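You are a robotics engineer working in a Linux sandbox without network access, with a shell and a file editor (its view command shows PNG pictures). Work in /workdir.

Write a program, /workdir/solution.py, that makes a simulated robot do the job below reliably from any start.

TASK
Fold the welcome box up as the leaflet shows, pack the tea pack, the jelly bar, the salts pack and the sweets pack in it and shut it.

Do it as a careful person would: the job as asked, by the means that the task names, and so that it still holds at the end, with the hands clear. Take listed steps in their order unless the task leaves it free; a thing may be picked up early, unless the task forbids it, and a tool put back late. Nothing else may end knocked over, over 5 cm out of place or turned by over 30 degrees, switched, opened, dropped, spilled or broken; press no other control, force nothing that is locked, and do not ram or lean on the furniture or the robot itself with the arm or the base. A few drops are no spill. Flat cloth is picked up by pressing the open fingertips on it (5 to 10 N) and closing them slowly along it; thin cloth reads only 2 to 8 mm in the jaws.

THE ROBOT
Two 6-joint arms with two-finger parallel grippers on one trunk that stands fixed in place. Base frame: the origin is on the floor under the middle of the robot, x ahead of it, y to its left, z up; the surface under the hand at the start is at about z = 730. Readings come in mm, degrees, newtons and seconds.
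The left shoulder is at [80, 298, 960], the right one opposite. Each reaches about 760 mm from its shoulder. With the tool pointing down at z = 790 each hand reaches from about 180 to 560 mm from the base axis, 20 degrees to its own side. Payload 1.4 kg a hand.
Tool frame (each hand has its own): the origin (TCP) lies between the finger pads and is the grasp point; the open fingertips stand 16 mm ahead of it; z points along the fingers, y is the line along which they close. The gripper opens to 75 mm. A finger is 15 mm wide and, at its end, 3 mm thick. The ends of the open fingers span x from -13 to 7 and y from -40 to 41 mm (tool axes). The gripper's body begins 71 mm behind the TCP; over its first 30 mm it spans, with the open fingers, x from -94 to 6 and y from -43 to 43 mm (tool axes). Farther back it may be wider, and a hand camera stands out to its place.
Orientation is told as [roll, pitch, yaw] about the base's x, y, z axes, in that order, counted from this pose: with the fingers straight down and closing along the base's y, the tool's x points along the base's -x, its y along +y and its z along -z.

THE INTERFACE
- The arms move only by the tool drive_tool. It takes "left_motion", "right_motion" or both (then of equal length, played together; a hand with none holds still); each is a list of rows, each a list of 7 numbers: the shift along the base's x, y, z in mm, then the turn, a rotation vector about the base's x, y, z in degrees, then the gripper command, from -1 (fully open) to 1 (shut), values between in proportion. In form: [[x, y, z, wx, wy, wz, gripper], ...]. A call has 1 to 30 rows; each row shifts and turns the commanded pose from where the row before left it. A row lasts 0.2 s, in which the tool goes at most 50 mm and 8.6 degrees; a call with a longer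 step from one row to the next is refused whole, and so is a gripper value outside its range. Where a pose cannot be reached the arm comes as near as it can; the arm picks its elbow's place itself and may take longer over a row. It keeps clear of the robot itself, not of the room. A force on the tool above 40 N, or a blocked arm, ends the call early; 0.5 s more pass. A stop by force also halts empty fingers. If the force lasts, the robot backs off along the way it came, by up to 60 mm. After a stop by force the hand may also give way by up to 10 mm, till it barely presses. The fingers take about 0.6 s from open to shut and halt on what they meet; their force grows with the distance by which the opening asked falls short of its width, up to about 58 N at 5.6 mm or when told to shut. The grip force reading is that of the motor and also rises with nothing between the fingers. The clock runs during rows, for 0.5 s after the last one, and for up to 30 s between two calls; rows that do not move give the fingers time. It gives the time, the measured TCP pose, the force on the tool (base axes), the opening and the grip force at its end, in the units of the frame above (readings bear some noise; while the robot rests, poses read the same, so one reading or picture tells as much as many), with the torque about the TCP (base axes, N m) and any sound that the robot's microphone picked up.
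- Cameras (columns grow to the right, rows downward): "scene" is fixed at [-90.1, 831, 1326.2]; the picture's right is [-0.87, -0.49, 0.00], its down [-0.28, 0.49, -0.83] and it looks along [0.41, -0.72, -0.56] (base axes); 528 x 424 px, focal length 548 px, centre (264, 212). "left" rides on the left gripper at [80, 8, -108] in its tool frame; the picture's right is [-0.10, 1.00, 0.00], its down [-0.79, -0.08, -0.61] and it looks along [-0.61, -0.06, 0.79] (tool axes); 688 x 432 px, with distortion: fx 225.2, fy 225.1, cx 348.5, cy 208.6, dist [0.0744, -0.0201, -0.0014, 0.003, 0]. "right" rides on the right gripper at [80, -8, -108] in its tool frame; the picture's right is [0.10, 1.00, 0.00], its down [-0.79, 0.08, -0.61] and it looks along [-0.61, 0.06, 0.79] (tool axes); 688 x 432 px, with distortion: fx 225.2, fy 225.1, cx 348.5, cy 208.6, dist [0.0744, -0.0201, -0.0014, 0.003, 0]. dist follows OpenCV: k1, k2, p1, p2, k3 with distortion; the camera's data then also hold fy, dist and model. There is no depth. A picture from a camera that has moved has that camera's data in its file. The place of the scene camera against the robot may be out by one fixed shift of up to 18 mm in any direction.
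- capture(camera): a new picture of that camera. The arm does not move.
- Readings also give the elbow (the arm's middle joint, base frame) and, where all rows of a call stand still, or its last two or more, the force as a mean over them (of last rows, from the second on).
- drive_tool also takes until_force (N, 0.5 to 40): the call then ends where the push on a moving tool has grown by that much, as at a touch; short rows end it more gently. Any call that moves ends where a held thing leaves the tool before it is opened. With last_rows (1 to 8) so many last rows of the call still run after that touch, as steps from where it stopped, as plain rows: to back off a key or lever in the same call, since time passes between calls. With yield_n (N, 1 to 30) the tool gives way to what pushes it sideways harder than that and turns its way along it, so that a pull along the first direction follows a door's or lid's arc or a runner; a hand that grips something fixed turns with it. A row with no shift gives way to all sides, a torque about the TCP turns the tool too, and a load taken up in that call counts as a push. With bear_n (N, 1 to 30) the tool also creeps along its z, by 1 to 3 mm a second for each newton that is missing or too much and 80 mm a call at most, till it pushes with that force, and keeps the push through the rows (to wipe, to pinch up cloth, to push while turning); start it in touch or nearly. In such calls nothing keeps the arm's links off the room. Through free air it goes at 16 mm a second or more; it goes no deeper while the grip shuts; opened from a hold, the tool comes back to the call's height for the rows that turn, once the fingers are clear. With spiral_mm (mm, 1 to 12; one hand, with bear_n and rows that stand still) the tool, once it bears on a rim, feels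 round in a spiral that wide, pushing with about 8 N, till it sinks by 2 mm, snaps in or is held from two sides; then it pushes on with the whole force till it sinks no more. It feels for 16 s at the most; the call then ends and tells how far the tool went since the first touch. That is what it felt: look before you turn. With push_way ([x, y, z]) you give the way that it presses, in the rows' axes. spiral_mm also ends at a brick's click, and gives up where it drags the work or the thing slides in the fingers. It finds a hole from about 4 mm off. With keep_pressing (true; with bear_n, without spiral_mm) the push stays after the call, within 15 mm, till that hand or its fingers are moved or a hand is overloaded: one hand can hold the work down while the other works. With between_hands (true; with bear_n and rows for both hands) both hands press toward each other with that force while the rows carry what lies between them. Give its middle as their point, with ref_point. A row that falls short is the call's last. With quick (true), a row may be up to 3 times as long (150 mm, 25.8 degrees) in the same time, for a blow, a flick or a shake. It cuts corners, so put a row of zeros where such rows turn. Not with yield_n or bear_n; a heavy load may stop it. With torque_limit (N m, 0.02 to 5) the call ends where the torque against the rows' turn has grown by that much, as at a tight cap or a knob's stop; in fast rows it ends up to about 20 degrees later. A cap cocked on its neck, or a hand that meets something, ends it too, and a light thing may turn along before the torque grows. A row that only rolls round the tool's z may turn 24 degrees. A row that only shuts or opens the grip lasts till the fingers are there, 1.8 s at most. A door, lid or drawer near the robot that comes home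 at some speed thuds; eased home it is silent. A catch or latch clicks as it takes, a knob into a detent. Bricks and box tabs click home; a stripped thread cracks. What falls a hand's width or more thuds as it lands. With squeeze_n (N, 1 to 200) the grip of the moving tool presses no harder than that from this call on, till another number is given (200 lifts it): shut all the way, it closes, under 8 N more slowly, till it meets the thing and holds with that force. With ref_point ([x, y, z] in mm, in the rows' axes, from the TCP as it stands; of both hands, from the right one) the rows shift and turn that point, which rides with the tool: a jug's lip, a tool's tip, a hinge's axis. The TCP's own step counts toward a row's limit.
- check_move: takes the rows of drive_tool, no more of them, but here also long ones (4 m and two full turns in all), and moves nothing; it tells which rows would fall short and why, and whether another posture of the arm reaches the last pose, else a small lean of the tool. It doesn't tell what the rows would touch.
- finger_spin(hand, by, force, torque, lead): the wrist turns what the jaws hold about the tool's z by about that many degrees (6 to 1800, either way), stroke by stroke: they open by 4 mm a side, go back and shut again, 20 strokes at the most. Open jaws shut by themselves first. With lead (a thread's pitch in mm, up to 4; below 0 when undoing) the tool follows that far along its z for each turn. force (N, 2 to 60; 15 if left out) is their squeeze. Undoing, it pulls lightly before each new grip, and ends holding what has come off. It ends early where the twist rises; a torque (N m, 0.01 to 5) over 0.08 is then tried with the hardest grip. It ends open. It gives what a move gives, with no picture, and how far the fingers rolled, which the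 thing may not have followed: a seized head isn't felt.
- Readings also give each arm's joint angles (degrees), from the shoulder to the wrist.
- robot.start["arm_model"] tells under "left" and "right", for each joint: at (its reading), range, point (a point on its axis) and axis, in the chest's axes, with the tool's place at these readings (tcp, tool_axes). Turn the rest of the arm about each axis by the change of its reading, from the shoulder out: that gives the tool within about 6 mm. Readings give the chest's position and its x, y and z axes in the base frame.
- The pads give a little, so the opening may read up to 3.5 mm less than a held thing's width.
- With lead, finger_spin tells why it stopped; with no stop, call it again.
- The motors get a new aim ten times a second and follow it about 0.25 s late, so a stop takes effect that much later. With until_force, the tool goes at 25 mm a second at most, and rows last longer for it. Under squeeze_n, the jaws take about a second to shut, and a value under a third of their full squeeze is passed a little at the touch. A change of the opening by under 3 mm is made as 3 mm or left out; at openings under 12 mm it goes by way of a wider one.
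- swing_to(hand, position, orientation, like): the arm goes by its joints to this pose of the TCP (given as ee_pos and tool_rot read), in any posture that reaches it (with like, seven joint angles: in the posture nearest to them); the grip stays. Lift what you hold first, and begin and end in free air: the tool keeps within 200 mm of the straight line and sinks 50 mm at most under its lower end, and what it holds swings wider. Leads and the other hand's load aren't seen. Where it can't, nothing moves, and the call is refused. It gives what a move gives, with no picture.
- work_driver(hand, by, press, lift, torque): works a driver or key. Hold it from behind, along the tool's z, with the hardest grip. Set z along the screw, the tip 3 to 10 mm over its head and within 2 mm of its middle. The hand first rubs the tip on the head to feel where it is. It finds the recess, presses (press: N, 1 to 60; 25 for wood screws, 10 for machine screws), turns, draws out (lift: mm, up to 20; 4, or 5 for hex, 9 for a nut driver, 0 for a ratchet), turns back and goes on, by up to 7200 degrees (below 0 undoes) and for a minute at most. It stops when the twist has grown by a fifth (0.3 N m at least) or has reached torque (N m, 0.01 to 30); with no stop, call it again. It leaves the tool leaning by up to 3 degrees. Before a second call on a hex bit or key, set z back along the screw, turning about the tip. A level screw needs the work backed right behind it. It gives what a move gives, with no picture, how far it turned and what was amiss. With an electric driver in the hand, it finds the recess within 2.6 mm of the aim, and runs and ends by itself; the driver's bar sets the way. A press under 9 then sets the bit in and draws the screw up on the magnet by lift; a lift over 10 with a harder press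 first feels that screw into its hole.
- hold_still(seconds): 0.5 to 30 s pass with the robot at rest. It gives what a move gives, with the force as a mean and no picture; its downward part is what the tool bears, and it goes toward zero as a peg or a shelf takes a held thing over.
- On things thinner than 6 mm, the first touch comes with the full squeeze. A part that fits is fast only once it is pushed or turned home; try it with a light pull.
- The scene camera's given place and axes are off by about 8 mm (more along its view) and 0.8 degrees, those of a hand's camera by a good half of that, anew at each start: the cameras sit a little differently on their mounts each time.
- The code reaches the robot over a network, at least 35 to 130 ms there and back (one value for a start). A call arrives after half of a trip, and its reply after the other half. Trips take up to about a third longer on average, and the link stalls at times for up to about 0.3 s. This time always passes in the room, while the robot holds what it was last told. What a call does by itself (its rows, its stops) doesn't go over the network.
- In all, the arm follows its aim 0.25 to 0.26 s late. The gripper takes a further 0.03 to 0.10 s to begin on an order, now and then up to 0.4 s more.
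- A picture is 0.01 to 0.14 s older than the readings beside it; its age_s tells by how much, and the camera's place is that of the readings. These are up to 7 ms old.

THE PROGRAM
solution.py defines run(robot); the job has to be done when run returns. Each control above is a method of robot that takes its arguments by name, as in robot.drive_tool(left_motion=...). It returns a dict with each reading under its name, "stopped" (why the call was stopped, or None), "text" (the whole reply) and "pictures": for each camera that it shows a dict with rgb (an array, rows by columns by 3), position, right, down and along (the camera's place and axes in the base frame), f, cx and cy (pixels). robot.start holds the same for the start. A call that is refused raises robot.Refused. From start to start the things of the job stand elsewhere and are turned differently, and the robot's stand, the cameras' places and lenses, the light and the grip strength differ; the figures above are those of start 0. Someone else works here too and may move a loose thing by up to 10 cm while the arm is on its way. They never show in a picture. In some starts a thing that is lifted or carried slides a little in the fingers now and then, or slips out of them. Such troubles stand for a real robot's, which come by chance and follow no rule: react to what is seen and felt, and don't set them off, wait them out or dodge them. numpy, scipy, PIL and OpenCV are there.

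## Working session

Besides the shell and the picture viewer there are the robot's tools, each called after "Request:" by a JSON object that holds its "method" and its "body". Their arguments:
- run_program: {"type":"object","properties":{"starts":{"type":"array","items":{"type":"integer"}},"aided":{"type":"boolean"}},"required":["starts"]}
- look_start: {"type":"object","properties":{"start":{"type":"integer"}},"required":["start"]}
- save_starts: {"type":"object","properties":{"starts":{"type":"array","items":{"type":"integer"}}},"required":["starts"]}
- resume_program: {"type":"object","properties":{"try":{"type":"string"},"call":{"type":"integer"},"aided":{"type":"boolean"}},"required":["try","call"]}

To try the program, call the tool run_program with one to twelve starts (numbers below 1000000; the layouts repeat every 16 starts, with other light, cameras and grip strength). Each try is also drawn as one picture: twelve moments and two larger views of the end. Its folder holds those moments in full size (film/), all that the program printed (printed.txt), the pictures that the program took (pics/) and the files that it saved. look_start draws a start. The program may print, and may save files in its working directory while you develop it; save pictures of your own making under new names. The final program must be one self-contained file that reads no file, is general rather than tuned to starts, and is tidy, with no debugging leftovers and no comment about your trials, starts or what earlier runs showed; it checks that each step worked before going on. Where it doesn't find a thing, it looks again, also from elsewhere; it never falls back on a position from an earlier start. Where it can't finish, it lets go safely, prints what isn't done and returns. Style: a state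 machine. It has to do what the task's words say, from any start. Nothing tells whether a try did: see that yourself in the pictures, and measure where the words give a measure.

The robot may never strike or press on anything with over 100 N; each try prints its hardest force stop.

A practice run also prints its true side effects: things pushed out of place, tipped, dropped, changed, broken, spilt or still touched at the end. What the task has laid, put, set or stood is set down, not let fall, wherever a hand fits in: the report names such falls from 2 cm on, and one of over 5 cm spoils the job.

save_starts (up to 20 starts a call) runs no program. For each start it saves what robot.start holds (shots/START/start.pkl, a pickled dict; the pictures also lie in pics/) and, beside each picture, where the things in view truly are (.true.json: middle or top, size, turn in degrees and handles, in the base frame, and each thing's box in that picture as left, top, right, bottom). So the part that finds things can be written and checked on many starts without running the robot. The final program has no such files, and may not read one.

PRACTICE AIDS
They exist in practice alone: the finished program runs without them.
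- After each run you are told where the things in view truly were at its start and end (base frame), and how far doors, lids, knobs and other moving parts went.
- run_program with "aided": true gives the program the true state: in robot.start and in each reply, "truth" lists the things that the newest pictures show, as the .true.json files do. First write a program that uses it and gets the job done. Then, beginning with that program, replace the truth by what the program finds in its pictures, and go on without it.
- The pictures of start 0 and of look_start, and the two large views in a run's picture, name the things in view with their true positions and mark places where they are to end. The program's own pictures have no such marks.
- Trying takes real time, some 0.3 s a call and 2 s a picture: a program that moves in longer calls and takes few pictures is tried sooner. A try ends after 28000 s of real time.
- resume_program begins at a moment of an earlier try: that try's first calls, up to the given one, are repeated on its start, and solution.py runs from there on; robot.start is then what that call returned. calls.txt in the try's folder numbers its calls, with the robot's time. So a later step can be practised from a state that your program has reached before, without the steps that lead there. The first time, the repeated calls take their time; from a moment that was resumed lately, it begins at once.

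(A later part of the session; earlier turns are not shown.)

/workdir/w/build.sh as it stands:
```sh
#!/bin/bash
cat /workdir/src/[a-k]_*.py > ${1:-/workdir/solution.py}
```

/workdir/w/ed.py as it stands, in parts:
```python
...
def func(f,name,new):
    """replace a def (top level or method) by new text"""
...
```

```bash
cd /workdir && grep -n -A4 "def spread" src/*.py; grep -n "spread" w/*.py | head -5
```

```text
src/c_vision.py:158:    def spread(self, name):
src/c_vision.py-159-        index = ANGLES.start + CREASES.index(name)
src/c_vision.py-160-        return np.sqrt(self.cov[index, index])
src/c_vision.py-161-
src/c_vision.py-162-    def reset(self, index, value, spread):
w/e2.py:2:sub('h','''        for crease, angle, spread in (("outer", outer, 2), ("top", top, 12), ("inner", inner, 2)):''','''        for crease, angle, spread in (("outer", outer, 2), ("top", top, 12), ("inner", inner, 2),
```

```bash
cd /workdir && python - <<'EOF'
import sys; sys.path.insert(0,'w')
from ed import *
func('c','spread','')
EOF
sed -n 150,165p src/c_vision.py; grep -n "\.spread(" src/*.py w/*.py | head; bash w/build.sh && python -m py_compile solution.py && cp solution.py /workdir/w/sol_103.py
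```

```text
    @property
    def frames(self):
        return fold(self.place, self.state[ANGLES])

    def angle(self, name):
        return self.state[ANGLES][CREASES.index(name)]

    def reset(self, index, value, spread):
        self.state[index] = value
        self.cov[index, :] = self.cov[:, index] = 0
        self.cov[index, index] = spread ** 2

    def expect(self, name, angle, spread):
        self.reset(ANGLES.start + CREASES.index(name), angle, spread)
```

Request:
{"method": "run_program", "body": {"starts": [112,113,114,115,116,117,118,119,120,121,125,127], "aided": false}}

```text
start 112: the program ran to its end; ended at 867 s after 552 calls; force stops 0; side effects: none; picture: runs/103_start112/film.png
truly, at the start (base frame, mm): welcome box middle [411.0, 125.0, 731.0], turned -92.0 degrees; tea pack middle [513.0, 364.0, 738.0], turned 137.0 degrees; welcome box inside top [415.0, 125.0, 732.0], turned -92.0 degrees; jelly bar middle [364.0, 502.0, 738.0], turned -44.0 degrees; salts pack middle [617.0, -112.0, 738.0], turned -129.0 degrees; sweets pack middle [275.0, -58.0, 738.0], turned 57.0 degrees; welcome box right front ear middle [323.0, 13.0, 731.0], turned to -0.0 degrees (shut 90.0, open 0.0); welcome box left front ear middle [333.0, 244.0, 731.0], turned to -0.0 degrees (shut 90.0, open 0.0); welcome box left inner wall middle [419.0, 308.0, 731.0], turned to 0.0 degrees (shut 90.0, open 0.0); welcome box left wall top middle [417.0, 277.0, 731.0], turned to 0.0 degrees (shut 90.0, open 0.0); welcome box left outer wall middle [416.0, 247.0, 731.0], turned to -0.0 degrees (shut 90.0, open 0.0); welcome box right outer wall middle [406.0, 3.0, 731.0], turned to 0.0 degrees (shut 90.0, open 0.0); welcome box right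 wall top middle [405.0, -28.0, 731.0], turned to 0.0 degrees (shut 90.0, open 0.0); welcome box right inner wall middle [403.0, -58.0, 731.0], turned to 0.0 degrees (shut 90.0, open 0.0); welcome box front wall middle [327.0, 128.0, 731.0], turned to 0.0 degrees (shut 90.0, open 0.0); welcome box left back ear middle [499.0, 237.0, 731.0], turned to 0.0 degrees (shut 90.0, open 0.0)
truly, at the end (base frame, mm): welcome box left outer wall middle [378.0, 91.0, 760.0], turned to 89.5 degrees (shut 90.0, open 0.0); welcome box left wall top middle [377.0, 89.0, 788.0], turned to 87.7 degrees (shut 90.0, open 0.0); welcome box right outer wall middle [357.0, -95.0, 760.0], turned to 89.5 degrees (shut 90.0, open 0.0); welcome box right wall top middle [357.0, -92.0, 788.0], turned to 87.9 degrees (shut 90.0, open 0.0); welcome box left inner wall middle [377.0, 86.0, 760.0], turned to 91.9 degrees (shut 90.0, open 0.0); welcome box right inner wall middle [357.0, -90.0, 760.0], turned to 91.7 degrees (shut 90.0, open 0.0); welcome box front wall middle [311.0, 4.0, 759.0], turned to 89.2 degrees (shut 90.0, open 0.0); welcome box lid middle [367.0, -2.0, 786.0], turned to 90.9 degrees (shut 90.0, open 0.0); welcome box leaflet middle [796.0, 111.0, 863.0], turned -82.0 degrees
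truly, parts that move: welcome box right front ear turns from 90 (shut) to 0 (open) degrees: -0 at the start, -4.6 to 141.9 on the way, 89.5 at the end; welcome box left front ear turns from 90 (shut) to 0 (open) degrees: -0 at the start, -8.9 to 149.5 on the way, 89.5 at the end; welcome box left inner wall turns from 90 (shut) to 0 (open) degrees: 0 at the start, 0 to 106.5 on the way, 91.9 at the end; welcome box left wall top turns from 90 (shut) to 0 (open) degrees: 0 at the start, -0.2 to 101.4 on the way, 87.7 at the end; welcome box left outer wall turns from 90 (shut) to 0 (open) degrees: -0 at the start, -0 to 90.5 on the way, 89.5 at the end; welcome box right outer wall turns from 90 (shut) to 0 (open) degrees: 0 at the start, -3.1 to 90.5 on the way, 89.5 at the end; welcome box right wall top turns from 90 (shut) to 0 (open) degrees: 0 at the start, -0.9 to 100.2 on the way, 87.9 at the end; welcome box right inner wall turns from 90 (shut) to 0 (open) degrees: 0 at the start, -0.7 to 101.4 on the way, 91.7 at the end
While packing: the pack isn't in the fingers

start 113: the program ran to its end; ended at 905 s after 578 calls; force stops 0; side effects: none; picture: runs/103_start113/film.png
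truly, at the start (base frame, mm): welcome box middle [313.0, 71.0, 731.0], turned -112.0 degrees; tea pack middle [283.0, 348.0, 738.0], turned 120.0 degrees; welcome box inside top [317.0, 70.0, 732.0], turned -112.0 degrees; jelly bar middle [399.0, 442.0, 738.0], turned -157.0 degrees; salts pack middle [315.0, -234.0, 738.0], turned -178.0 degrees; sweets pack middle [516.0, -223.0, 738.0], turned 165.0 degrees; welcome box right back ear middle [348.0, -67.0, 731.0], turned to 0.0 degrees (shut 90.0, open 0.0); welcome box right outer wall middle [269.0, -42.0, 731.0], turned to -0.0 degrees (shut 90.0, open 0.0); welcome box right wall top middle [257.0, -71.0, 731.0], turned to 0.0 degrees (shut 90.0, open 0.0); welcome box right inner wall middle [246.0, -99.0, 731.0], turned to 0.0 degrees (shut 90.0, open 0.0); welcome box right lid wing middle [432.0, -90.0, 731.0], turned to 0.0 degrees (shut 90.0, open 0.0); welcome box back wall middle [392.0, 40.0, 731.0], turned to -0.0 degrees (shut 90.0, open 0.0); welcome box left front ear middle [278.0, 209.0, 731.0], turned to -0.0 degrees (shut 90.0, open 0.0); welcome box left wall top middle [369.0, 213.0, 731.0], turned to 0.0 degrees (shut 90.0, open 0.0); welcome box left outer wall middle [358.0, 185.0, 731.0], turned to -0.0 degrees (shut 90.0, open 0.0); welcome box left inner wall middle [380.0, 241.0, 731.0], turned to 0.0 degrees (shut 90.0, open 0.0)
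truly, at the end (base frame, mm): welcome box left outer wall middle [369.0, 101.0, 760.0], turned to 89.5 degrees (shut 90.0, open 0.0); welcome box left wall top middle [369.0, 99.0, 788.0], turned to 88.3 degrees (shut 90.0, open 0.0); welcome box right outer wall middle [380.0, -86.0, 760.0], turned to 89.5 degrees (shut 90.0, open 0.0); welcome box right wall top middle [380.0, -84.0, 788.0], turned to 87.4 degrees (shut 90.0, open 0.0); welcome box left inner wall middle [369.0, 96.0, 760.0], turned to 90.9 degrees (shut 90.0, open 0.0); welcome box right inner wall middle [380.0, -81.0, 760.0], turned to 91.9 degrees (shut 90.0, open 0.0); welcome box front wall middle [318.0, 4.0, 759.0], turned to 89.1 degrees (shut 90.0, open 0.0); welcome box lid middle [374.0, 7.0, 786.0], turned to 90.9 degrees (shut 90.0, open 0.0); welcome box leaflet middle [699.0, 199.0, 863.0], turned -71.0 degrees
truly, parts that move: welcome box right back ear turns from 90 (shut) to 0 (open) degrees: 0 at the start, -4 to 144.1 on the way, 89.5 at the end; welcome box right outer wall turns from 90 (shut) to 0 (open) degrees: -0 at the start, -3 to 90.5 on the way, 89.5 at the end; welcome box right wall top turns from 90 (shut) to 0 (open) degrees: 0 at the start, -0.8 to 100.6 on the way, 87.4 at the end; welcome box right inner wall turns from 90 (shut) to 0 (open) degrees: 0 at the start, -0.6 to 100.8 on the way, 91.9 at the end; welcome box right lid wing turns from 90 (shut) to 0 (open) degrees: 0 at the start, -26.2 to 166.5 on the way, 94.7 at the end; welcome box back wall turns from 90 (shut) to 0 (open) degrees: -0 at the start, -0 to 142.1 on the way, 91.3 at the end; welcome box left front ear turns from 90 (shut) to 0 (open) degrees: -0 at the start, -1.2 to 156.9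 on the way, 89.5 at the end; welcome box left wall top turns from 90 (shut) to 0 (open) degrees: 0 at the start, -0.3 to 101.8 on the way, 88.3 at the end
While clearing the packs from around the blank: a finger has come down on a pack

start 114: the program ran to its end; ended at 1238 s after 780 calls; force stops 0; side effects: none; picture: runs/103_start114/film.png
truly, at the start (base frame, mm): welcome box middle [398.0, 131.0, 731.0], turned -99.0 degrees; tea pack middle [239.0, 445.0, 738.0], turned 133.0 degrees; welcome box inside top [402.0, 131.0, 732.0], turned -99.0 degrees; jelly bar middle [400.0, 489.0, 738.0], turned 78.0 degrees; salts pack middle [558.0, -172.0, 738.0], turned 18.0 degrees; sweets pack middle [467.0, -122.0, 738.0], turned -171.0 degrees; welcome box right front ear middle [299.0, 30.0, 731.0], turned to -0.0 degrees (shut 90.0, open 0.0); welcome box right wall top middle [375.0, -20.0, 731.0], turned to 0.0 degrees (shut 90.0, open 0.0); welcome box right inner wall middle [370.0, -50.0, 731.0], turned to 0.0 degrees (shut 90.0, open 0.0); welcome box right outer wall middle [380.0, 11.0, 731.0], turned to -0.0 degrees (shut 90.0, open 0.0); welcome box front wall middle [315.0, 144.0, 731.0], turned to 0.0 degrees (shut 90.0, open 0.0); welcome box right back ear middle [462.0, 5.0, 731.0], turned to 0.0 degrees (shut 90.0, open 0.0); welcome box left front ear middle [334.0, 258.0, 731.0], turned to -0.0 degrees (shut 90.0, open 0.0); welcome box left outer wall middle [417.0, 252.0, 731.0], turned to -0.0 degrees (shut 90.0, open 0.0); welcome box left wall top middle [421.0, 282.0, 731.0], turned to 0.0 degrees (shut 90.0, open 0.0); welcome box left inner wall middle [426.0, 312.0, 731.0], turned to 0.0 degrees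 (shut 90.0, open 0.0)
truly, at the end (base frame, mm): welcome box left outer wall middle [387.0, 89.0, 760.0], turned to 89.5 degrees (shut 90.0, open 0.0); welcome box left wall top middle [387.0, 86.0, 788.0], turned to 88.7 degrees (shut 90.0, open 0.0); welcome box right outer wall middle [400.0, -98.0, 760.0], turned to 89.5 degrees (shut 90.0, open 0.0); welcome box right wall top middle [400.0, -96.0, 788.0], turned to 88.7 degrees (shut 90.0, open 0.0); welcome box left inner wall middle [387.0, 84.0, 760.0], turned to 90.6 degrees (shut 90.0, open 0.0); welcome box right inner wall middle [400.0, -93.0, 760.0], turned to 90.5 degrees (shut 90.0, open 0.0); welcome box left lid wing middle [387.0, 77.0, 765.0], turned to 98.2 degrees (shut 90.0, open 0.0); welcome box right lid wing middle [399.0, -85.0, 765.0], turned to 101.5 degrees (shut 90.0, open 0.0); welcome box tuck flap middle [339.0, -9.0, 758.0], turned to 88.2 degrees (shut 90.0, open 0.0); welcome box front wall middle [337.0, -9.0, 759.0], turned to 89.3 degrees (shut 90.0, open 0.0); welcome box lid middle [394.0, -5.0, 786.0], turned to 91.3 degrees (shut 90.0, open 0.0); welcome box leaflet middle [775.0, 226.0, 863.0], turned -90.0 degrees
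truly, parts that move: welcome box right front ear turns from 90 (shut) to 0 (open) degrees: -0 at the start, -6.8 to 146.7 on the way, 89.5 at the end; welcome box right wall top turns from 90 (shut) to 0 (open) degrees: 0 at the start, -0.1 to 100.9 on the way, 88.7 at the end; welcome box right inner wall turns from 90 (shut) to 0 (open) degrees: 0 at the start, 0 to 106.7 on the way, 90.5 at the end; welcome box right outer wall turns from 90 (shut) to 0 (open) degrees: -0 at the start, -0.6 to 90.5 on the way, 89.5 at the end; welcome box front wall turns from 90 (shut) to 0 (open) degrees: 0 at the start, 0 to 142.5 on the way, 89.3 at the end; welcome box right back ear turns from 90 (shut) to 0 (open) degrees: 0 at the start, -3.8 to 145.4 on the way, 89.5 at the end; welcome box left front ear turns from 90 (shut) to 0 (open) degrees: -0 at the start, -9.2 to 148.8 on the way, 89.5 at the end; welcome box left outer wall turns from 90 (shut) to 0 (open) degrees: -0 at the start, -0.1 to 90.5 on the way, 89.5 at the end
While packing: the pack isn't in the fingers

start 115: the program ran to its end; ended at 853 s after 520 calls; force stops 0; side effects: none; picture: runs/103_start115/film.png
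truly, at the start (base frame, mm): welcome box middle [357.0, 155.0, 731.0], turned -121.0 degrees; tea pack middle [338.0, 512.0, 738.0], turned 96.0 degrees; welcome box inside top [360.0, 153.0, 732.0], turned -121.0 degrees; jelly bar middle [487.0, 358.0, 740.0], turned -106.0 degrees; salts pack middle [529.0, -125.0, 738.0], turned -167.0 degrees; sweets pack middle [302.0, -233.0, 738.0], turned 163.0 degrees; welcome box right inner wall middle [263.0, -2.0, 731.0], turned to 0.0 degrees (shut 90.0, open 0.0); welcome box right wall top middle [278.0, 24.0, 731.0], turned to 0.0 degrees (shut 90.0, open 0.0); welcome box right outer wall middle [294.0, 50.0, 731.0], turned to -0.0 degrees (shut 90.0, open 0.0); welcome box right back ear middle [369.0, 13.0, 731.0], turned to 0.0 degrees (shut 90.0, open 0.0); welcome box right front ear middle [226.0, 98.0, 731.0], turned to -0.0 degrees (shut 90.0, open 0.0); welcome box right lid wing middle [448.0, -23.0, 731.0], turned to 0.0 degrees (shut 90.0, open 0.0); welcome box left front ear middle [345.0, 297.0, 731.0], turned to -0.0 degrees (shut 90.0, open 0.0); welcome box front wall middle [284.0, 198.0, 731.0], turned to 0.0 degrees (shut 90.0, open 0.0); welcome box left outer wall middle [419.0, 260.0, 731.0], turned to -0.0 degrees (shut 90.0, open 0.0); welcome box back wall middle [429.0, 112.0, 731.0], turned to -0.0 degrees (shut 90.0, open 0.0)
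truly, at the end (base frame, mm): welcome box right outer wall middle [365.0, -87.0, 760.0], turned to 89.5 degrees (shut 90.0, open 0.0); welcome box right wall top middle [365.0, -84.0, 788.0], turned to 88.9 degrees (shut 90.0, open 0.0); welcome box left wall top middle [390.0, 96.0, 788.0], turned to 88.4 degrees (shut 90.0, open 0.0); welcome box left outer wall middle [390.0, 99.0, 760.0], turned to 89.5 degrees (shut 90.0, open 0.0); welcome box right inner wall middle [366.0, -82.0, 760.0], turned to 90.7 degrees (shut 90.0, open 0.0); welcome box left inner wall middle [389.0, 94.0, 760.0], turned to 91.3 degrees (shut 90.0, open 0.0); welcome box right lid wing middle [365.0, -76.0, 765.0], turned to 95.0 degrees (shut 90.0, open 0.0); welcome box left lid wing middle [388.0, 88.0, 765.0], turned to 96.3 degrees (shut 90.0, open 0.0); welcome box tuck flap middle [324.0, 13.0, 758.0], turned to 88.6 degrees (shut 90.0, open 0.0); welcome box front wall middle [322.0, 14.0, 759.0], turned to 89.2 degrees (shut 90.0, open 0.0); welcome box lid middle [377.0, 6.0, 786.0], turned to 90.9 degrees (shut 90.0, open 0.0); welcome box back wall middle [432.0, -1.0, 760.0], turned to 91.2 degrees (shut 90.0, open 0.0); welcome box leaflet middle [765.0, 71.0, 863.0], turned -81.0 degrees
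truly, parts that move: welcome box right inner wall turns from 90 (shut) to 0 (open) degrees: 0 at the start, -0.1 to 109.3 on the way, 90.7 at the end; welcome box right wall top turns from 90 (shut) to 0 (open) degrees: 0 at the start, -0.4 to 101.6 on the way, 88.9 at the end; welcome box right outer wall turns from 90 (shut) to 0 (open) degrees: -0 at the start, -0.2 to 90.5 on the way, 89.5 at the end; welcome box right back ear turns from 90 (shut) to 0 (open) degrees: 0 at the start, -4.3 to 145 on the way, 89.5 at the end; welcome box right front ear turns from 90 (shut) to 0 (open) degrees: -0 at the start, -6.4 to 148.9 on the way, 89.5 at the end; welcome box right lid wing turns from 90 (shut) to 0 (open) degrees: 0 at the start, -36.9 to 166.6 on the way, 95 at the end; welcome box left front ear turns from 90 (shut) to 0 (open) degrees: -0 at the start, -1 to 148.1 on the way, 89.5 at the end; welcome box front wall turns from 90 (shut) to 0 (open) degrees: 0 at the start, 0 to 143.2 on the way, 89.2 at the end

start 116: the program ran to its end; ended at 790 s after 504 calls; force stops 0; side effects: none; picture: runs/103_start116/film.png
truly, at the start (base frame, mm): welcome box middle [350.0, -69.0, 731.0], turned -94.0 degrees; tea pack middle [452.0, 247.0, 738.0], turned 178.0 degrees; welcome box inside top [354.0, -69.0, 732.0], turned -94.0 degrees; jelly bar middle [391.0, 353.0, 738.0], turned 121.0 degrees; salts pack middle [450.0, -242.0, 740.0], turned 82.0 degrees; sweets pack middle [369.0, -354.0, 738.0], turned -112.0 degrees; welcome box left wall top middle [360.0, 84.0, 731.0], turned to 0.0 degrees (shut 90.0, open 0.0); welcome box left outer wall middle [358.0, 53.0, 731.0], turned to -0.0 degrees (shut 90.0, open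 0.0); welcome box left inner wall middle [362.0, 114.0, 731.0], turned to 0.0 degrees (shut 90.0, open 0.0); welcome box left front ear middle [275.0, 52.0, 731.0], turned to -0.0 degrees (shut 90.0, open 0.0); welcome box right outer wall middle [341.0, -190.0, 731.0], turned to 0.0 degrees (shut 90.0, open 0.0); welcome box right wall top middle [339.0, -221.0, 731.0], turned to 0.0 degrees (shut 90.0, open 0.0); welcome box right inner wall middle [337.0, -251.0, 731.0], turned to 0.0 degrees (shut 90.0, open 0.0); welcome box left back ear middle [440.0, 41.0, 731.0], turned to 0.0 degrees (shut 90.0, open 0.0); welcome box right back ear middle [425.0, -190.0, 731.0], turned to -0.0 degrees (shut 90.0, open 0.0); welcome box right front ear middle [259.0, -178.0, 731.0], turned to -0.0 degrees (shut 90.0, open 0.0)
truly, at the end (base frame, mm): welcome box left outer wall middle [347.0, 90.0, 760.0], turned to 89.5 degrees (shut 90.0, open 0.0); welcome box left wall top middle [347.0, 87.0, 788.0], turned to 89.7 degrees (shut 90.0, open 0.0); welcome box right outer wall middle [340.0, -97.0, 760.0], turned to 89.5 degrees (shut 90.0, open 0.0); welcome box right wall top middle [340.0, -95.0, 788.0], turned to 88.2 degrees (shut 90.0, open 0.0); welcome box left inner wall middle [347.0, 85.0, 760.0], turned to 90.1 degrees (shut 90.0, open 0.0); welcome box right inner wall middle [340.0, -92.0, 760.0], turned to 91.5 degrees (shut 90.0, open 0.0); welcome box right lid wing middle [339.0, -87.0, 765.0], turned to 93.8 degrees (shut 90.0, open 0.0); welcome box front wall middle [287.0, -2.0, 759.0], turned to 89.2 degrees (shut 90.0, open 0.0); welcome box lid middle [343.0, -4.0, 786.0], turned to 91.0 degrees (shut 90.0, open 0.0)
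truly, parts that move: welcome box left wall top turns from 90 (shut) to 0 (open) degrees: 0 at the start, -0.2 to 101.2 on the way, 89.7 at the end; welcome box left outer wall turns from 90 (shut) to 0 (open) degrees: -0 at the start, -0 to 90.5 on the way, 89.5 at the end; welcome box left inner wall turns from 90 (shut) to 0 (open) degrees: 0 at the start, 0 to 109.1 on the way, 90.1 at the end; welcome box left front ear turns from 90 (shut) to 0 (open) degrees: -0 at the start, -8.6 to 151.1 on the way, 89.5 at the end; welcome box right outer wall turns from 90 (shut) to 0 (open) degrees: 0 at the start, -1.3 to 90.5 on the way, 89.5 at the end; welcome box right wall top turns from 90 (shut) to 0 (open) degrees: 0 at the start, -0.2 to 100.6 on the way, 88.2 at the end; welcome box right inner wall turns from 90 (shut) to 0 (open) degrees: 0 at the start, 0 to 103 on the way, 91.5 at the end; welcome box left back ear turns from 90 (shut) to 0 (open) degrees: 0 at the start, -6.3 to 143.2 on the way, 89.5 at the end

start 117: the program ran to its end; ended at 978 s after 639 calls; force stops 0; side effects: none; picture: runs/103_start117/film.png
truly, at the start (base frame, mm): welcome box middle [357.0, 130.0, 731.0], turned -112.0 degrees; tea pack middle [432.0, 424.0, 738.0], turned 29.0 degrees; welcome box inside top [361.0, 128.0, 732.0], turned -112.0 degrees; jelly bar middle [218.0, 331.0, 738.0], turned -163.0 degrees; salts pack middle [207.0, -199.0, 738.0], turned 61.0 degrees; sweets pack middle [580.0, -103.0, 738.0], turned 108.0 degrees; welcome box right inner wall middle [288.0, -40.0, 731.0], turned to 0.0 degrees (shut 90.0, open 0.0); welcome box right wall top middle [300.0, -12.0, 731.0], turned to 0.0 degrees (shut 90.0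, open 0.0); welcome box right outer wall middle [311.0, 17.0, 731.0], turned to -0.0 degrees (shut 90.0, open 0.0); welcome box right front ear middle [237.0, 54.0, 731.0], turned to -0.0 degrees (shut 90.0, open 0.0); welcome box right back ear middle [391.0, -8.0, 731.0], turned to 0.0 degrees (shut 90.0, open 0.0); welcome box left front ear middle [324.0, 268.0, 731.0], turned to -0.0 degrees (shut 90.0, open 0.0); welcome box front wall middle [279.0, 162.0, 731.0], turned to 0.0 degrees (shut 90.0, open 0.0); welcome box left outer wall middle [403.0, 243.0, 731.0], turned to -0.0 degrees (shut 90.0, open 0.0); welcome box left wall top middle [415.0, 272.0, 731.0], turned to 0.0 degrees (shut 90.0, open 0.0); welcome box right lid wing middle [475.0, -32.0, 731.0], turned to 0.0 degrees (shut 90.0, open 0.0)
truly, at the end (base frame, mm): welcome box right outer wall middle [373.0, -94.0, 760.0], turned to 89.5 degrees (shut 90.0, open 0.0); welcome box right wall top middle [373.0, -91.0, 788.0], turned to 91.2 degrees (shut 90.0, open 0.0); welcome box left outer wall middle [381.0, 93.0, 760.0], turned to 89.5 degrees (shut 90.0, open 0.0); welcome box left wall top middle [381.0, 91.0, 788.0], turned to 87.4 degrees (shut 90.0, open 0.0); welcome box right inner wall middle [373.0, -89.0, 760.0], turned to 88.1 degrees (shut 90.0, open 0.0); welcome box left inner wall middle [381.0, 88.0, 760.0], turned to 92.0 degrees (shut 90.0, open 0.0); welcome box right lid wing middle [372.0, -83.0, 765.0], turned to 94.8 degrees (shut 90.0, open 0.0); welcome box tuck flap middle [323.0, 2.0, 758.0], turned to 88.7 degrees (shut 90.0, open 0.0); welcome box front wall middle [321.0, 2.0, 759.0], turned to 89.2 degrees (shut 90.0, open 0.0); welcome box lid middle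 [377.0, 0.0, 786.0], turned to 90.9 degrees (shut 90.0, open 0.0); welcome box leaflet middle [767.0, 85.0, 863.0], turned -85.0 degrees
truly, parts that move: welcome box right inner wall turns from 90 (shut) to 0 (open) degrees: 0 at the start, -1.1 to 109.7 on the way, 88.1 at the end; welcome box right wall top turns from 90 (shut) to 0 (open) degrees: 0 at the start, -1.3 to 94.9 on the way, 91.2 at the end; welcome box right outer wall turns from 90 (shut) to 0 (open) degrees: -0 at the start, -4.2 to 90.5 on the way, 89.5 at the end; welcome box right front ear turns from 90 (shut) to 0 (open) degrees: -0 at the start, -5.6 to 144 on the way, 89.5 at the end; welcome box right back ear turns from 90 (shut) to 0 (open) degrees: 0 at the start, -3.4 to 144.7 on the way, 89.5 at the end; welcome box left front ear turns from 90 (shut) to 0 (open) degrees: -0 at the start, -1.2 to 150.4 on the way, 89.5 at the end; welcome box front wall turns from 90 (shut) to 0 (open) degrees: 0 at the start, 0 to 143.1 on the way, 89.2 at the end; welcome box left outer wall turns from 90 (shut) to 0 (open) degrees: -0 at the start, -0 to 90.5 on the way, 89.5 at the end
While packing: the pack isn't in the fingers

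start 118: the program ran to its end; ended at 692 s after 407 calls; force stops 0; side effects: none; picture: runs/103_start118/film.png
truly, at the start (base frame, mm): welcome box middle [378.0, 159.0, 731.0], turned -92.0 degrees; tea pack middle [400.0, 441.0, 738.0], turned -56.0 degrees; welcome box inside top [382.0, 159.0, 732.0], turned -92.0 degrees; jelly bar middle [593.0, 319.0, 738.0], turned -72.0 degrees; salts pack middle [278.0, -123.0, 738.0], turned 2.0 degrees; sweets pack middle [462.0, -115.0, 738.0], turned -167.0 degrees; welcome box left front ear middle [299.0, 278.0, 731.0], turned to -0.0 degrees (shut 90.0, open 0.0); welcome box right front ear middle [291.0, 47.0, 731.0], turned to -0.0 degrees (shut 90.0, open 0.0); welcome box right inner wall middle [371.0, -24.0, 731.0], turned to 0.0 degrees (shut 90.0, open 0.0); welcome box right wall top middle [372.0, 7.0, 731.0], turned to 0.0 degrees (shut 90.0, open 0.0); welcome box right outer wall middle [373.0, 37.0, 731.0], turned to 0.0 degrees (shut 90.0, open 0.0); welcome box left outer wall middle [382.0, 281.0, 731.0], turned to -0.0 degrees (shut 90.0, open 0.0); welcome box left wall top middle [383.0, 312.0, 731.0], turned to 0.0 degrees (shut 90.0, open 0.0); welcome box left inner wall middle [384.0, 342.0, 731.0], turned to 0.0 degrees (shut 90.0, open 0.0); welcome box front wall middle [294.0, 162.0, 731.0], turned to 0.0 degrees (shut 90.0, open 0.0); welcome box right back ear middle [457.0, 41.0, 731.0], turned to 0.0 degrees (shut 90.0, open 0.0)
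truly, at the end (base frame, mm): welcome box middle [378.0, -1.0, 731.0], turned -92.0 degrees; tea pack middle [400.0, 441.0, 738.0], turned -56.0 degrees; welcome box inside top [382.0, -2.0, 732.0], turned -92.0 degrees; jelly bar middle [488.0, 493.0, 738.0], turned 0.0 degrees; salts pack middle [360.0, -330.0, 738.0], turned -91.0 degrees; sweets pack middle [463.0, -333.0, 738.0], turned 179.0 degrees; welcome box left inner wall middle [385.0, 162.0, 787.0], turned to 0.6 degrees (shut 90.0, open 0.0); welcome box right inner wall middle [370.0, -171.0, 778.0], turned to 0.7 degrees (shut 90.0, open 0.0); welcome box left wall top middle [384.0, 138.0, 768.0], turned to 0.5 degrees (shut 90.0, open 0.0); welcome box right wall top middle [371.0, -146.0, 762.0], turned to -0.2 degrees (shut 90.0, open 0.0); welcome box left lid wing middle [486.0, 100.0, 834.0], turned to 0.1 degrees (shut 90.0, open 0.0); welcome box left outer wall middle [383.0, 114.0, 749.0], turned to 38.4 degrees (shut 90.0, open 0.0); welcome box left front ear middle [348.0, 91.0, 760.0], turned to 88.4 degrees (shut 90.0, open 0.0); welcome box right outer wall middle [373.0, -119.0, 746.0], turned to 31.1 degrees (shut 90.0, open 0.0); welcome box right front ear middle [339.0, -97.0, 760.0], turned to 76.6 degrees (shut 90.0, open 0.0); welcome box right lid wing middle [478.0, -112.0, 834.0], turned to -3.9 degrees (shut 90.0, open 0.0)
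truly, parts that move: welcome box left front ear turns from 90 (shut) to 0 (open) degrees: -0 at the start, -1.1 to 150.8 on the way, 88.4 at the end; welcome box right front ear turns from 90 (shut) to 0 (open) degrees: -0 at the start, -6.4 to 144.5 on the way, 76.6 at the end; welcome box right inner wall turns from 90 (shut) to 0 (open) degrees: 0 at the start, 0 to 5.3 on the way, 0.7 at the end; welcome box right wall top turns from 90 (shut) to 0 (open) degrees: 0 at the start, -0.2 to 5.7 on the way, -0.2 at the end; welcome box right outer wall turns from 90 (shut) to 0 (open) degrees: 0 at the start, -0.2 to 83 on the way, 31.1 at the end; welcome box left outer wall turns from 90 (shut) to 0 (open) degrees: -0 at the start, -0 to 88.6 on the way, 38.4 at the end; welcome box left wall top turns from 90 (shut) to 0 (open) degrees: 0 at the start, -0.2 to 6.8 on the way, 0.5 at the end; welcome box left inner wall turns from 90 (shut) to 0 (open) degrees: 0 at the start, 0 to 6.2 on the way, 0.6 at the end
While locking the side walls: the carton isn't where it was
While locking the side walls: the carton isn't where it was
While locking the side walls: the carton isn't where it was
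While locking the side walls: the carton isn't where it was
While locking the side walls: the carton isn't where it was
While locking the side walls: the carton isn't where it was
Gave up: locking the side walls didn't work. Not done: locking the side walls; packing; folding the lid's wings; shutting the lid

start 119: the program ran to its end; ended at 897 s after 599 calls; force stops 1, the hardest at 41 N; side effects: none; picture: runs/103_start119/film.png
truly, at the start (base frame, mm): welcome box middle [502.0, 32.0, 731.0], turned 141.0 degrees; tea pack middle [462.0, 402.0, 738.0], turned 25.0 degrees; welcome box inside top [500.0, 29.0, 732.0], turned 141.0 degrees; jelly bar middle [400.0, 323.0, 738.0], turned -5.0 degrees; salts pack middle [472.0, -335.0, 738.0], turned 140.0 degrees; sweets pack middle [268.0, -239.0, 738.0], turned 69.0 degrees; welcome box right lid wing middle [314.0, -34.0, 731.0], turned to 0.0 degrees (shut 90.0, open 0.0); welcome box lid middle [398.0, -99.0, 731.0], turned to -0.0 degrees (shut 90.0, open 0.0); welcome box tuck flap middle [348.0, -162.0, 731.0], turned to -0.0 degrees (shut 90.0, open 0.0); welcome box right back ear middle [360.0, 39.0, 731.0], turned to 0.0 degrees (shut 90.0, open 0.0); welcome box back wall middle [450.0, -34.0, 731.0], turned to -0.0 degrees (shut 90.0, open 0.0); welcome box left lid wing middle [480.0, -167.0, 731.0], turned to 0.0 degrees (shut 90.0, open 0.0); welcome box right outer wall middle [407.0, 108.0, 731.0], turned to -0.0 degrees (shut 90.0, open 0.0); welcome box right wall top middle [383.0, 127.0, 731.0], turned to 0.0 degrees (shut 90.0, open 0.0); welcome box right inner wall middle [359.0, 146.0, 731.0], turned to 0.0 degrees (shut 90.0, open 0.0); welcome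 box left back ear middle [541.0, -105.0, 731.0], turned to 0.0 degrees (shut 90.0, open 0.0)
truly, at the end (base frame, mm): welcome box right wall top middle [355.0, -103.0, 788.0], turned to 88.0 degrees (shut 90.0, open 0.0); welcome box right outer wall middle [355.0, -105.0, 760.0], turned to 89.5 degrees (shut 90.0, open 0.0); welcome box left outer wall middle [361.0, 82.0, 760.0], turned to 89.5 degrees (shut 90.0, open 0.0); welcome box left wall top middle [361.0, 80.0, 788.0], turned to 91.0 degrees (shut 90.0, open 0.0); welcome box right inner wall middle [355.0, -100.0, 760.0], turned to 91.6 degrees (shut 90.0, open 0.0); welcome box left inner wall middle [361.0, 77.0, 760.0], turned to 88.7 degrees (shut 90.0, open 0.0); welcome box left lid wing middle [360.0, 73.0, 765.0], turned to 90.6 degrees (shut 90.0, open 0.0); welcome box tuck flap middle [304.0, -10.0, 758.0], turned to 88.6 degrees (shut 90.0, open 0.0); welcome box front wall middle [302.0, -10.0, 759.0], turned to 89.3 degrees (shut 90.0, open 0.0); welcome box lid middle [358.0, -12.0, 786.0], turned to 91.0 degrees (shut 90.0, open 0.0)
truly, parts that move: welcome box right lid wing turns from 90 (shut) to 0 (open) degrees: 0 at the start, -31.5 to 168.6 on the way, 94.6 at the end; welcome box lid turns from 90 (shut) to 0 (open) degrees: -0 at the start, -1.9 to 91 on the way, 91 at the end; welcome box tuck flap turns from 90 (shut) to 0 (open) degrees: -0 at the start, -0 to 128 on the way, 88.6 at the end; welcome box right back ear turns from 90 (shut) to 0 (open) degrees: 0 at the start, -4.6 to 146.4 on the way, 89.5 at the end; welcome box back wall turns from 90 (shut) to 0 (open) degrees: -0 at the start, -0.1 to 142.2 on the way, 91.1 at the end; welcome box left lid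 wing turns from 90 (shut) to 0 (open) degrees: 0 at the start, -1.1 to 161.1 on the way, 90.6 at the end; welcome box right outer wall turns from 90 (shut) to 0 (open) degrees: -0 at the start, -0.9 to 90.5 on the way, 89.5 at the end; welcome box right wall top turns from 90 (shut) to 0 (open) degrees: 0 at the start, -0.7 to 102 on the way, 88 at the end
While sliding the blank into reach: stopped in row 7 (right hand): the force on the tool passed its limit at 41 N (the readings are from after the stop); the commanded pose is now the measured one

start 120: the program ran to its end; ended at 483 s after 291 calls; force stops 1, the hardest at 40 N; side effects: none; picture: runs/103_start120/film.png
truly, at the start (base frame, mm): welcome box middle [455.0, 49.0, 731.0], turned -90.0 degrees; tea pack middle [584.0, 331.0, 738.0], turned -26.0 degrees; welcome box inside top [459.0, 49.0, 732.0], turned -90.0 degrees; jelly bar middle [452.0, 388.0, 738.0], turned 179.0 degrees; salts pack middle [392.0, -210.0, 738.0], turned -132.0 degrees; sweets pack middle [604.0, -169.0, 738.0], turned -18.0 degrees; welcome box right front ear middle [372.0, -66.0, 731.0], turned to -0.0 degrees (shut 90.0, open 0.0); welcome box front wall middle [371.0, 50.0, 731.0], turned to 0.0 degrees (shut 90.0, open 0.0); welcome box right outer wall middle [455.0, -73.0, 731.0], turned to 0.0 degrees (shut 90.0, open 0.0); welcome box right wall top middle [455.0, -103.0, 731.0], turned to 0.0 degrees (shut 90.0, open 0.0); welcome box right inner wall middle [455.0, -134.0, 731.0], turned to 0.0 degrees (shut 90.0, open 0.0); welcome box left front ear middle [372.0, 165.0, 731.0], turned to -0.0 degrees (shut 90.0, open 0.0); welcome box right back ear middle [538.0, -66.0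, 731.0], turned to 0.0 degrees (shut 90.0, open 0.0); welcome box back wall middle [540.0, 49.0, 731.0], turned to -0.0 degrees (shut 90.0, open 0.0); welcome box left outer wall middle [455.0, 171.0, 731.0], turned to -0.0 degrees (shut 90.0, open 0.0); welcome box left wall top middle [455.0, 202.0, 731.0], turned to 0.0 degrees (shut 90.0, open 0.0)
truly, at the end (base frame, mm): welcome box middle [373.0, 5.0, 731.0], turned -89.0 degrees; tea pack middle [584.0, 331.0, 738.0], turned -26.0 degrees; welcome box inside top [377.0, 5.0, 732.0], turned -89.0 degrees; jelly bar middle [452.0, 388.0, 738.0], turned 179.0 degrees; salts pack middle [381.0, -323.0, 738.0], turned -178.0 degrees; sweets pack middle [484.0, -323.0, 738.0], turned 1.0 degrees; welcome box right inner wall middle [378.0, -178.0, 731.0], turned to 0.1 degrees (shut 90.0, open 0.0); welcome box left inner wall middle [368.0, 188.0, 731.0], turned to 0.1 degrees (shut 90.0, open 0.0); welcome box right wall top middle [377.0, -148.0, 731.0], turned to -0.1 degrees (shut 90.0, open 0.0); welcome box left wall top middle [369.0, 158.0, 731.0], turned to -0.1 degrees (shut 90.0, open 0.0); welcome box right front ear middle [305.0, -110.0, 756.0], turned to 24.0 degrees (shut 90.0, open 0.0); welcome box left front ear middle [294.0, 118.0, 748.0], turned to 0.9 degrees (shut 90.0, open 0.0); welcome box left lid wing middle [484.0, 114.0, 829.0], turned to -0.2 degrees (shut 90.0, open 0.0); welcome box right outer wall middle [376.0, -117.0, 731.0], turned to 0.0 degrees (shut 90.0, open 0.0); welcome box left outer wall middle [370.0, 127.0, 731.0], turned to 0.0 degrees (shut 90.0, open 0.0); welcome box right lid wing middle [495.0, -97.0, 826.0], turned to -18.2 degrees (shut 90.0, open 0.0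)
truly, parts that move: welcome box right front ear turns from 90 (shut) to 0 (open) degrees: -0 at the start, -0 to 39.7 on the way, 24 at the end; welcome box front wall turns from 90 (shut) to 0 (open) degrees: 0 at the start, 0 to 74 on the way, 39.6 at the end; welcome box right outer wall turns from 90 (shut) to 0 (open) degrees: 0 at the start, -0.4 to 3 on the way, 0 at the end; welcome box right wall top turns from 90 (shut) to 0 (open) degrees: 0 at the start, -0.5 to 0 on the way, -0.1 at the end; welcome box right inner wall turns from 90 (shut) to 0 (open) degrees: 0 at the start, -0.3 to 0.2 on the way, 0.1 at the end; welcome box left front ear turns from 90 (shut) to 0 (open) degrees: -0 at the start, -0 to 1.2 on the way, 0.9 at the end; welcome box right back ear turns from 90 (shut) to 0 (open) degrees: 0 at the start, -4.8 to 146.5 on the way, 85.9 at the end; welcome box back wall turns from 90 (shut) to 0 (open) degrees: -0 at the start, -0 to 142.6 on the way, 59.9 at the end
While clearing the packs from around the blank: the pack isn't in the fingers
While folding up the front wall: stopped in row 9 (right hand): the force on the tool passed its limit at 40 N (the readings are from after the stop); the commanded pose is now the measured one
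Gave up: folding in the ears didn't work. Not done: folding in the ears; folding up the side walls; locking the side walls; packing; folding the lid's wings; shutting the lid

start 121: the program ran to its end; ended at 958 s after 646 calls; force stops 0; side effects: none; picture: runs/103_start121/film.png
truly, at the start (base frame, mm): welcome box middle [414.0, -52.0, 731.0], turned -158.0 degrees; tea pack middle [493.0, 212.0, 738.0], turned -30.0 degrees; welcome box inside top [416.0, -56.0, 732.0], turned -158.0 degrees; jelly bar middle [542.0, 336.0, 738.0], turned -168.0 degrees; salts pack middle [564.0, -346.0, 738.0], turned -145.0 degrees; sweets pack middle [313.0, -341.0, 738.0], turned -123.0 degrees; welcome box right back ear middle [339.0, -173.0, 731.0], turned to 0.0 degrees (shut 90.0, open 0.0); welcome box front wall middle [382.0, 26.0, 731.0], turned to 0.0 degrees (shut 90.0, open 0.0); welcome box right wall top middle [273.0, -110.0, 731.0], turned to -0.0 degrees (shut 90.0, open 0.0); welcome box right outer wall middle [302.0, -99.0, 731.0], turned to -0.0 degrees (shut 90.0, open 0.0); welcome box right inner wall middle [245.0, -122.0, 731.0], turned to -0.0 degrees (shut 90.0, open 0.0); welcome box left front ear middle [490.0, 68.0, 731.0], turned to -0.0 degrees (shut 90.0, open 0.0); welcome box right lid wing middle [381.0, -250.0, 731.0], turned to 0.0 degrees (shut 90.0, open 0.0); welcome box right front ear middle [276.0, -20.0, 731.0], turned to -0.0 degrees (shut 90.0, open 0.0); welcome box back wall middle [447.0, -130.0, 731.0], turned to -0.0 degrees (shut 90.0, open 0.0); welcome box lid middle [478.0, -207.0, 731.0], turned to -0.0 degrees (shut 90.0, open 0.0)
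truly, at the end (base frame, mm): welcome box middle [376.0, 8.0, 731.0], turned -97.0 degrees; tea pack middle [385.0, 44.0, 740.0], turned -7.0 degrees; welcome box inside top [380.0, 7.0, 732.0], turned -97.0 degrees; jelly bar middle [384.0, 44.0, 757.0], turned 174.0 degrees; salts pack middle [373.0, -31.0, 740.0], turned 173.0 degrees; sweets pack middle [372.0, -30.0, 757.0], turned 173.0 degrees; welcome box right lid wing middle [400.0, -80.0, 844.0], turned to 94.1 degrees (shut 90.0, open 0.0); welcome box left lid wing middle [421.0, 86.0, 844.0], turned to 93.6 degrees (shut 90.0, open 0.0); welcome box left wall top middle [388.0, 98.0, 788.0], turned to 87.9 degrees (shut 90.0, open 0.0); welcome box right wall top middle [365.0, -83.0, 788.0], turned to 90.7 degrees (shut 90.0, open 0.0); welcome box left outer wall middle [388.0, 100.0, 760.0], turned to 89.5 degrees (shut 90.0, open 0.0); welcome box right outer wall middle [365.0, -85.0, 760.0], turned to 89.5 degrees (shut 90.0, open 0.0); welcome box left inner wall middle [387.0, 96.0, 760.0], turned to 92.0 degrees (shut 90.0, open 0.0); welcome box right inner wall middle [365.0, -80.0, 760.0], turned to 88.6 degrees (shut 90.0, open 0.0); welcome box left back ear middle [419.0, 94.0, 758.0], turned to 89.5 degrees (shut 90.0, open 0.0); welcome box right back ear middle [397.0, -87.0, 758.0], turned to 89.5 degrees (shut 90.0, open 0.0)
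truly, parts that move: welcome box right back ear turns from 90 (shut) to 0 (open) degrees: 0 at the start, -3.6 to 142.4 on the way, 89.5 at the end; welcome box front wall turns from 90 (shut) to 0 (open) degrees: 0 at the start, 0 to 142.1 on the way, 89.4 at the end; welcome box right wall top turns from 90 (shut) to 0 (open) degrees: -0 at the start, -0.3 to 94.1 on the way, 90.7 at the end; welcome box right outer wall turns from 90 (shut) to 0 (open) degrees: -0 at the start, -0.1 to 90.5 on the way, 89.5 at the end; welcome box right inner wall turns from 90 (shut) to 0 (open) degrees: -0 at the start, -0 to 99.9 on the way, 88.6 at the end; welcome box left front ear turns from 90 (shut) to 0 (open) degrees: -0 at the start, -8.2 to 152.7 on the way, 89.5 at the end; welcome box right lid wing turns from 90 (shut) to 0 (open) degrees: 0 at the start, -34.7 to 167.2 on the way, 94.1 at the end; welcome box right front ear turns from 90 (shut) to 0 (open) degrees: -0 at the start, -5.4 to 141.9 on the way, 89.5 at the end
While packing: the pack isn't in the fingers
While shutting the lid: a pose was out of reach
While shutting the lid: a pose was out of reach
While shutting the lid: a pose was out of reach
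While shutting the lid: a pose was out of reach
While shutting the lid: a pose was out of reach
While shutting the lid: a pose was out of reach
Gave up: shutting the lid didn't work. Not done: shutting the lid

start 125: the program ran to its end; ended at 863 s after 513 calls; force stops 0; side effects: none; picture: runs/103_start125/film.png
truly, at the start (base frame, mm): welcome box middle [361.0, -5.0, 731.0], turned -91.0 degrees; tea pack middle [442.0, 287.0, 738.0], turned -10.0 degrees; welcome box inside top [365.0, -6.0, 732.0], turned -91.0 degrees; jelly bar middle [342.0, 247.0, 738.0], turned -78.0 degrees; salts pack middle [350.0, -344.0, 738.0], turned 119.0 degrees; sweets pack middle [513.0, -325.0, 738.0], turned 50.0 degrees; welcome box right wall top middle [358.0, -158.0, 731.0], turned to 0.0 degrees (shut 90.0, open 0.0); welcome box right inner wall middle [358.0, -189.0, 731.0], turned to 0.0 degrees (shut 90.0, open 0.0); welcome box right outer wall middle [359.0, -127.0, 731.0], turned to -0.0 degrees (shut 90.0, open 0.0); welcome box left outer wall middle [363.0, 116.0, 731.0], turned to -0.0 degrees (shut 90.0, open 0.0); welcome box left front ear middle [280.0, 111.0, 731.0], turned to -0.0 degrees (shut 90.0, open 0.0); welcome box left wall top middle [363.0, 147.0, 731.0], turned to 0.0 degrees (shut 90.0, open 0.0); welcome box right back ear middle [442.0, -122.0, 731.0], turned to 0.0 degrees (shut 90.0, open 0.0); welcome box right front ear middle [276.0, -120.0, 731.0], turned to -0.0 degrees (shut 90.0, open 0.0); welcome box left inner wall middle [364.0, 178.0, 731.0], turned to 0.0 degrees (shut 90.0, open 0.0); welcome box front wall middle [277.0, -4.0, 731.0], turned to 0.0 degrees (shut 90.0, open 0.0)
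truly, at the end (base frame, mm): welcome box right outer wall middle [359.0, -95.0, 760.0], turned to 89.5 degrees (shut 90.0, open 0.0); welcome box left outer wall middle [382.0, 91.0, 760.0], turned to 89.5 degrees (shut 90.0, open 0.0); welcome box right wall top middle [359.0, -93.0, 788.0], turned to 87.5 degrees (shut 90.0, open 0.0); welcome box left wall top middle [382.0, 88.0, 788.0], turned to 88.9 degrees (shut 90.0, open 0.0); welcome box right inner wall middle [359.0, -90.0, 760.0], turned to 92.0 degrees (shut 90.0, open 0.0); welcome box left inner wall middle [381.0, 86.0, 760.0], turned to 90.7 degrees (shut 90.0, open 0.0); welcome box front wall middle [314.0, 5.0, 759.0], turned to 89.3 degrees (shut 90.0, open 0.0); welcome box lid middle [370.0, -2.0, 786.0], turned to 91.2 degrees (shut 90.0, open 0.0)
truly, parts that move: welcome box right wall top turns from 90 (shut) to 0 (open) degrees: 0 at the start, -0.2 to 101.6 on the way, 87.5 at the end; welcome box right inner wall turns from 90 (shut) to 0 (open) degrees: 0 at the start, 0 to 99.6 on the way, 92 at the end; welcome box right outer wall turns from 90 (shut) to 0 (open) degrees: -0 at the start, -0.8 to 90.5 on the way, 89.5 at the end; welcome box left outer wall turns from 90 (shut) to 0 (open) degrees: -0 at the start, -0 to 90.5 on the way, 89.5 at the end; welcome box left front ear turns from 90 (shut) to 0 (open) degrees: -0 at the start, -1.1 to 154.9 on the way, 89.5 at the end; welcome box left wall top turns from 90 (shut) to 0 (open) degrees: 0 at the start, -0.1 to 103.1 on the way, 88.9 at the end; welcome box right back ear turns from 90 (shut) to 0 (open) degrees: 0 at the start, -4.6 to 141.9 on the way, 89.5 at the end; welcome box right front ear turns from 90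 (shut) to 0 (open) degrees: -0 at the start, -4.7 to 146.3 on the way, 89.5 at the end
While packing: the pack isn't in the fingers

start 127: the program ran to its end; ended at 1084 s after 730 calls; force stops 0; side effects: none; picture: runs/103_start127/film.png
truly, at the start (base frame, mm): welcome box middle [327.0, 84.0, 731.0], turned -125.0 degrees; tea pack middle [600.0, 433.0, 738.0], turned 2.0 degrees; welcome box inside top [331.0, 81.0, 732.0], turned -125.0 degrees; jelly bar middle [504.0, 325.0, 738.0], turned -139.0 degrees; salts pack middle [520.0, -114.0, 740.0], turned 156.0 degrees; sweets pack middle [305.0, -142.0, 738.0], turned -80.0 degrees; welcome box right back ear middle [330.0, -59.0, 731.0], turned to 0.0 degrees (shut 90.0, open 0.0); welcome box right outer wall middle [258.0, -17.0, 731.0], turned to 0.0 degrees (shut 90.0, open 0.0); welcome box right wall top middle [240.0, -42.0, 731.0], turned to -0.0 degrees (shut 90.0, open 0.0); welcome box right lid wing middle [406.0, -100.0, 731.0], turned to 0.0 degrees (shut 90.0, open 0.0); welcome box right inner wall middle [223.0, -67.0, 731.0], turned to -0.0 degrees (shut 90.0, open 0.0); welcome box left front ear middle [325.0, 226.0, 731.0], turned to -0.0 degrees (shut 90.0, open 0.0); welcome box back wall middle [397.0, 35.0, 731.0], turned to -0.0 degrees (shut 90.0, open 0.0); welcome box left wall top middle [414.0, 209.0, 731.0], turned to -0.0 degrees (shut 90.0, open 0.0); welcome box left inner wall middle [432.0, 234.0, 731.0], turned to -0.0 degrees (shut 90.0, open 0.0); welcome box lid middle [465.0, -12.0, 731.0], turned to 0.0 degrees (shut 90.0, open 0.0)
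truly, at the end (base frame, mm): welcome box left wall top middle [386.0, 84.0, 788.0], turned to 87.7 degrees (shut 90.0, open 0.0); welcome box left outer wall middle [387.0, 86.0, 760.0], turned to 89.5 degrees (shut 90.0, open 0.0); welcome box right outer wall middle [363.0, -99.0, 760.0], turned to 89.5 degrees (shut 90.0, open 0.0); welcome box right wall top middle [363.0, -97.0, 788.0], turned to 87.5 degrees (shut 90.0, open 0.0); welcome box left inner wall middle [386.0, 82.0, 760.0], turned to 92.0 degrees (shut 90.0, open 0.0); welcome box right inner wall middle [363.0, -94.0, 760.0], turned to 92.1 degrees (shut 90.0, open 0.0); welcome box right lid wing middle [363.0, -89.0, 765.0], turned to 95.3 degrees (shut 90.0, open 0.0); welcome box tuck flap middle [321.0, 1.0, 758.0], turned to 88.5 degrees (shut 90.0, open 0.0); welcome box front wall middle [319.0, 1.0, 759.0], turned to 89.3 degrees (shut 90.0, open 0.0); welcome box lid middle [375.0, -6.0, 786.0], turned to 91.0 degrees (shut 90.0, open 0.0); welcome box leaflet middle [770.0, 111.0, 863.0], turned -102.0 degrees
truly, parts that move: welcome box right back ear turns from 90 (shut) to 0 (open) degrees: 0 at the start, -0.7 to 140.1 on the way, 89.5 at the end; welcome box right outer wall turns from 90 (shut) to 0 (open) degrees: 0 at the start, -0.1 to 90.5 on the way, 89.5 at the end; welcome box right wall top turns from 90 (shut) to 0 (open) degrees: -0 at the start, -0.2 to 96.7 on the way, 87.5 at the end; welcome box right lid wing turns from 90 (shut) to 0 (open) degrees: 0 at the start, -1.5 to 168.5 on the way, 95.3 at the end; welcome box right inner wall turns from 90 (shut) to 0 (open) degrees: -0 at the start, -0 to 108.6 on the way, 92.1 at the end; welcome box left front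 ear turns from 90 (shut) to 0 (open) degrees: -0 at the start, -8.8 to 149 on the way, 89.5 at the end; welcome box back wall turns from 90 (shut) to 0 (open) degrees: -0 at the start, -0.1 to 142.2 on the way, 91.1 at the end; welcome box left wall top turns from 90 (shut) to 0 (open) degrees: -0 at the start, -0.3 to 101.2 on the way, 87.7 at the end
While folding up the back wall: the finger doesn't catch the edge
While folding up the back wall: the finger doesn't catch the edge
While packing: the pack isn't in the fingers
```

```bash
cd /workdir && ls runs/103_start118 && ls runs/103_start118/pics | wc -l && head -5 runs/103_start118/calls.txt | cut -c1-300 && tail -60 runs/103_start118/calls.txt | cut -c1-200
```

```text
calls.txt
film
film.png
pics
printed.txt
solution.py
178
1 1.8 s drive_tool
2 1.9 s capture
3 2.0 s capture
4 8.2 s drive_tool
5 8.2 s capture
348 607.2 s drive_tool
349 608.1 s drive_tool
350 608.9 s drive_tool
351 610.1 s drive_tool
352 611.5 s drive_tool
353 612.6 s drive_tool
354 612.7 s capture
355 614.6 s drive_tool
356 615.9 s drive_tool
357 617.5 s drive_tool
358 617.6 s capture
359 619.2 s drive_tool
360 620.7 s drive_tool
361 621.9 s drive_tool
362 624.1 s drive_tool
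363 627.5 s drive_tool
364 627.6 s capture
365 627.7 s capture
366 638.0 s drive_tool
367 641.4 s drive_tool
368 641.5 s capture
369 642.6 s drive_tool
370 643.4 s drive_tool
371 644.3 s drive_tool
372 645.5 s drive_tool
373 646.9 s drive_tool
374 647.9 s drive_tool
375 648.0 s capture
376 649.9 s drive_tool
377 651.1 s drive_tool
378 652.8 s drive_tool
379 652.9 s capture
380 654.4 s drive_tool
381 655.9 s drive_tool
382 657.1 s drive_tool
383 659.3 s drive_tool
384 662.2 s drive_tool
385 662.3 s capture
386 662.4 s capture
387 671.8 s drive_tool
388 671.9 s check_move
389 672.0 s check_move
390 673.8 s drive_tool
391 673.9 s capture
392 674.1 s capture
393 675.5 s drive_tool
394 677.7 s drive_tool
395 679.5 s drive_tool
396 679.6 s check_move
397 679.8 s check_move
398 680.8 s drive_tool
399 682.8 s drive_tool
400 684.6 s drive_tool
401 684.8 s capture
402 684.9 s capture
403 686.5 s drive_tool
404 687.5 s drive_tool
405 689.0 s drive_tool
406 690.0 s drive_tool
407 691.4 s drive_tool
```

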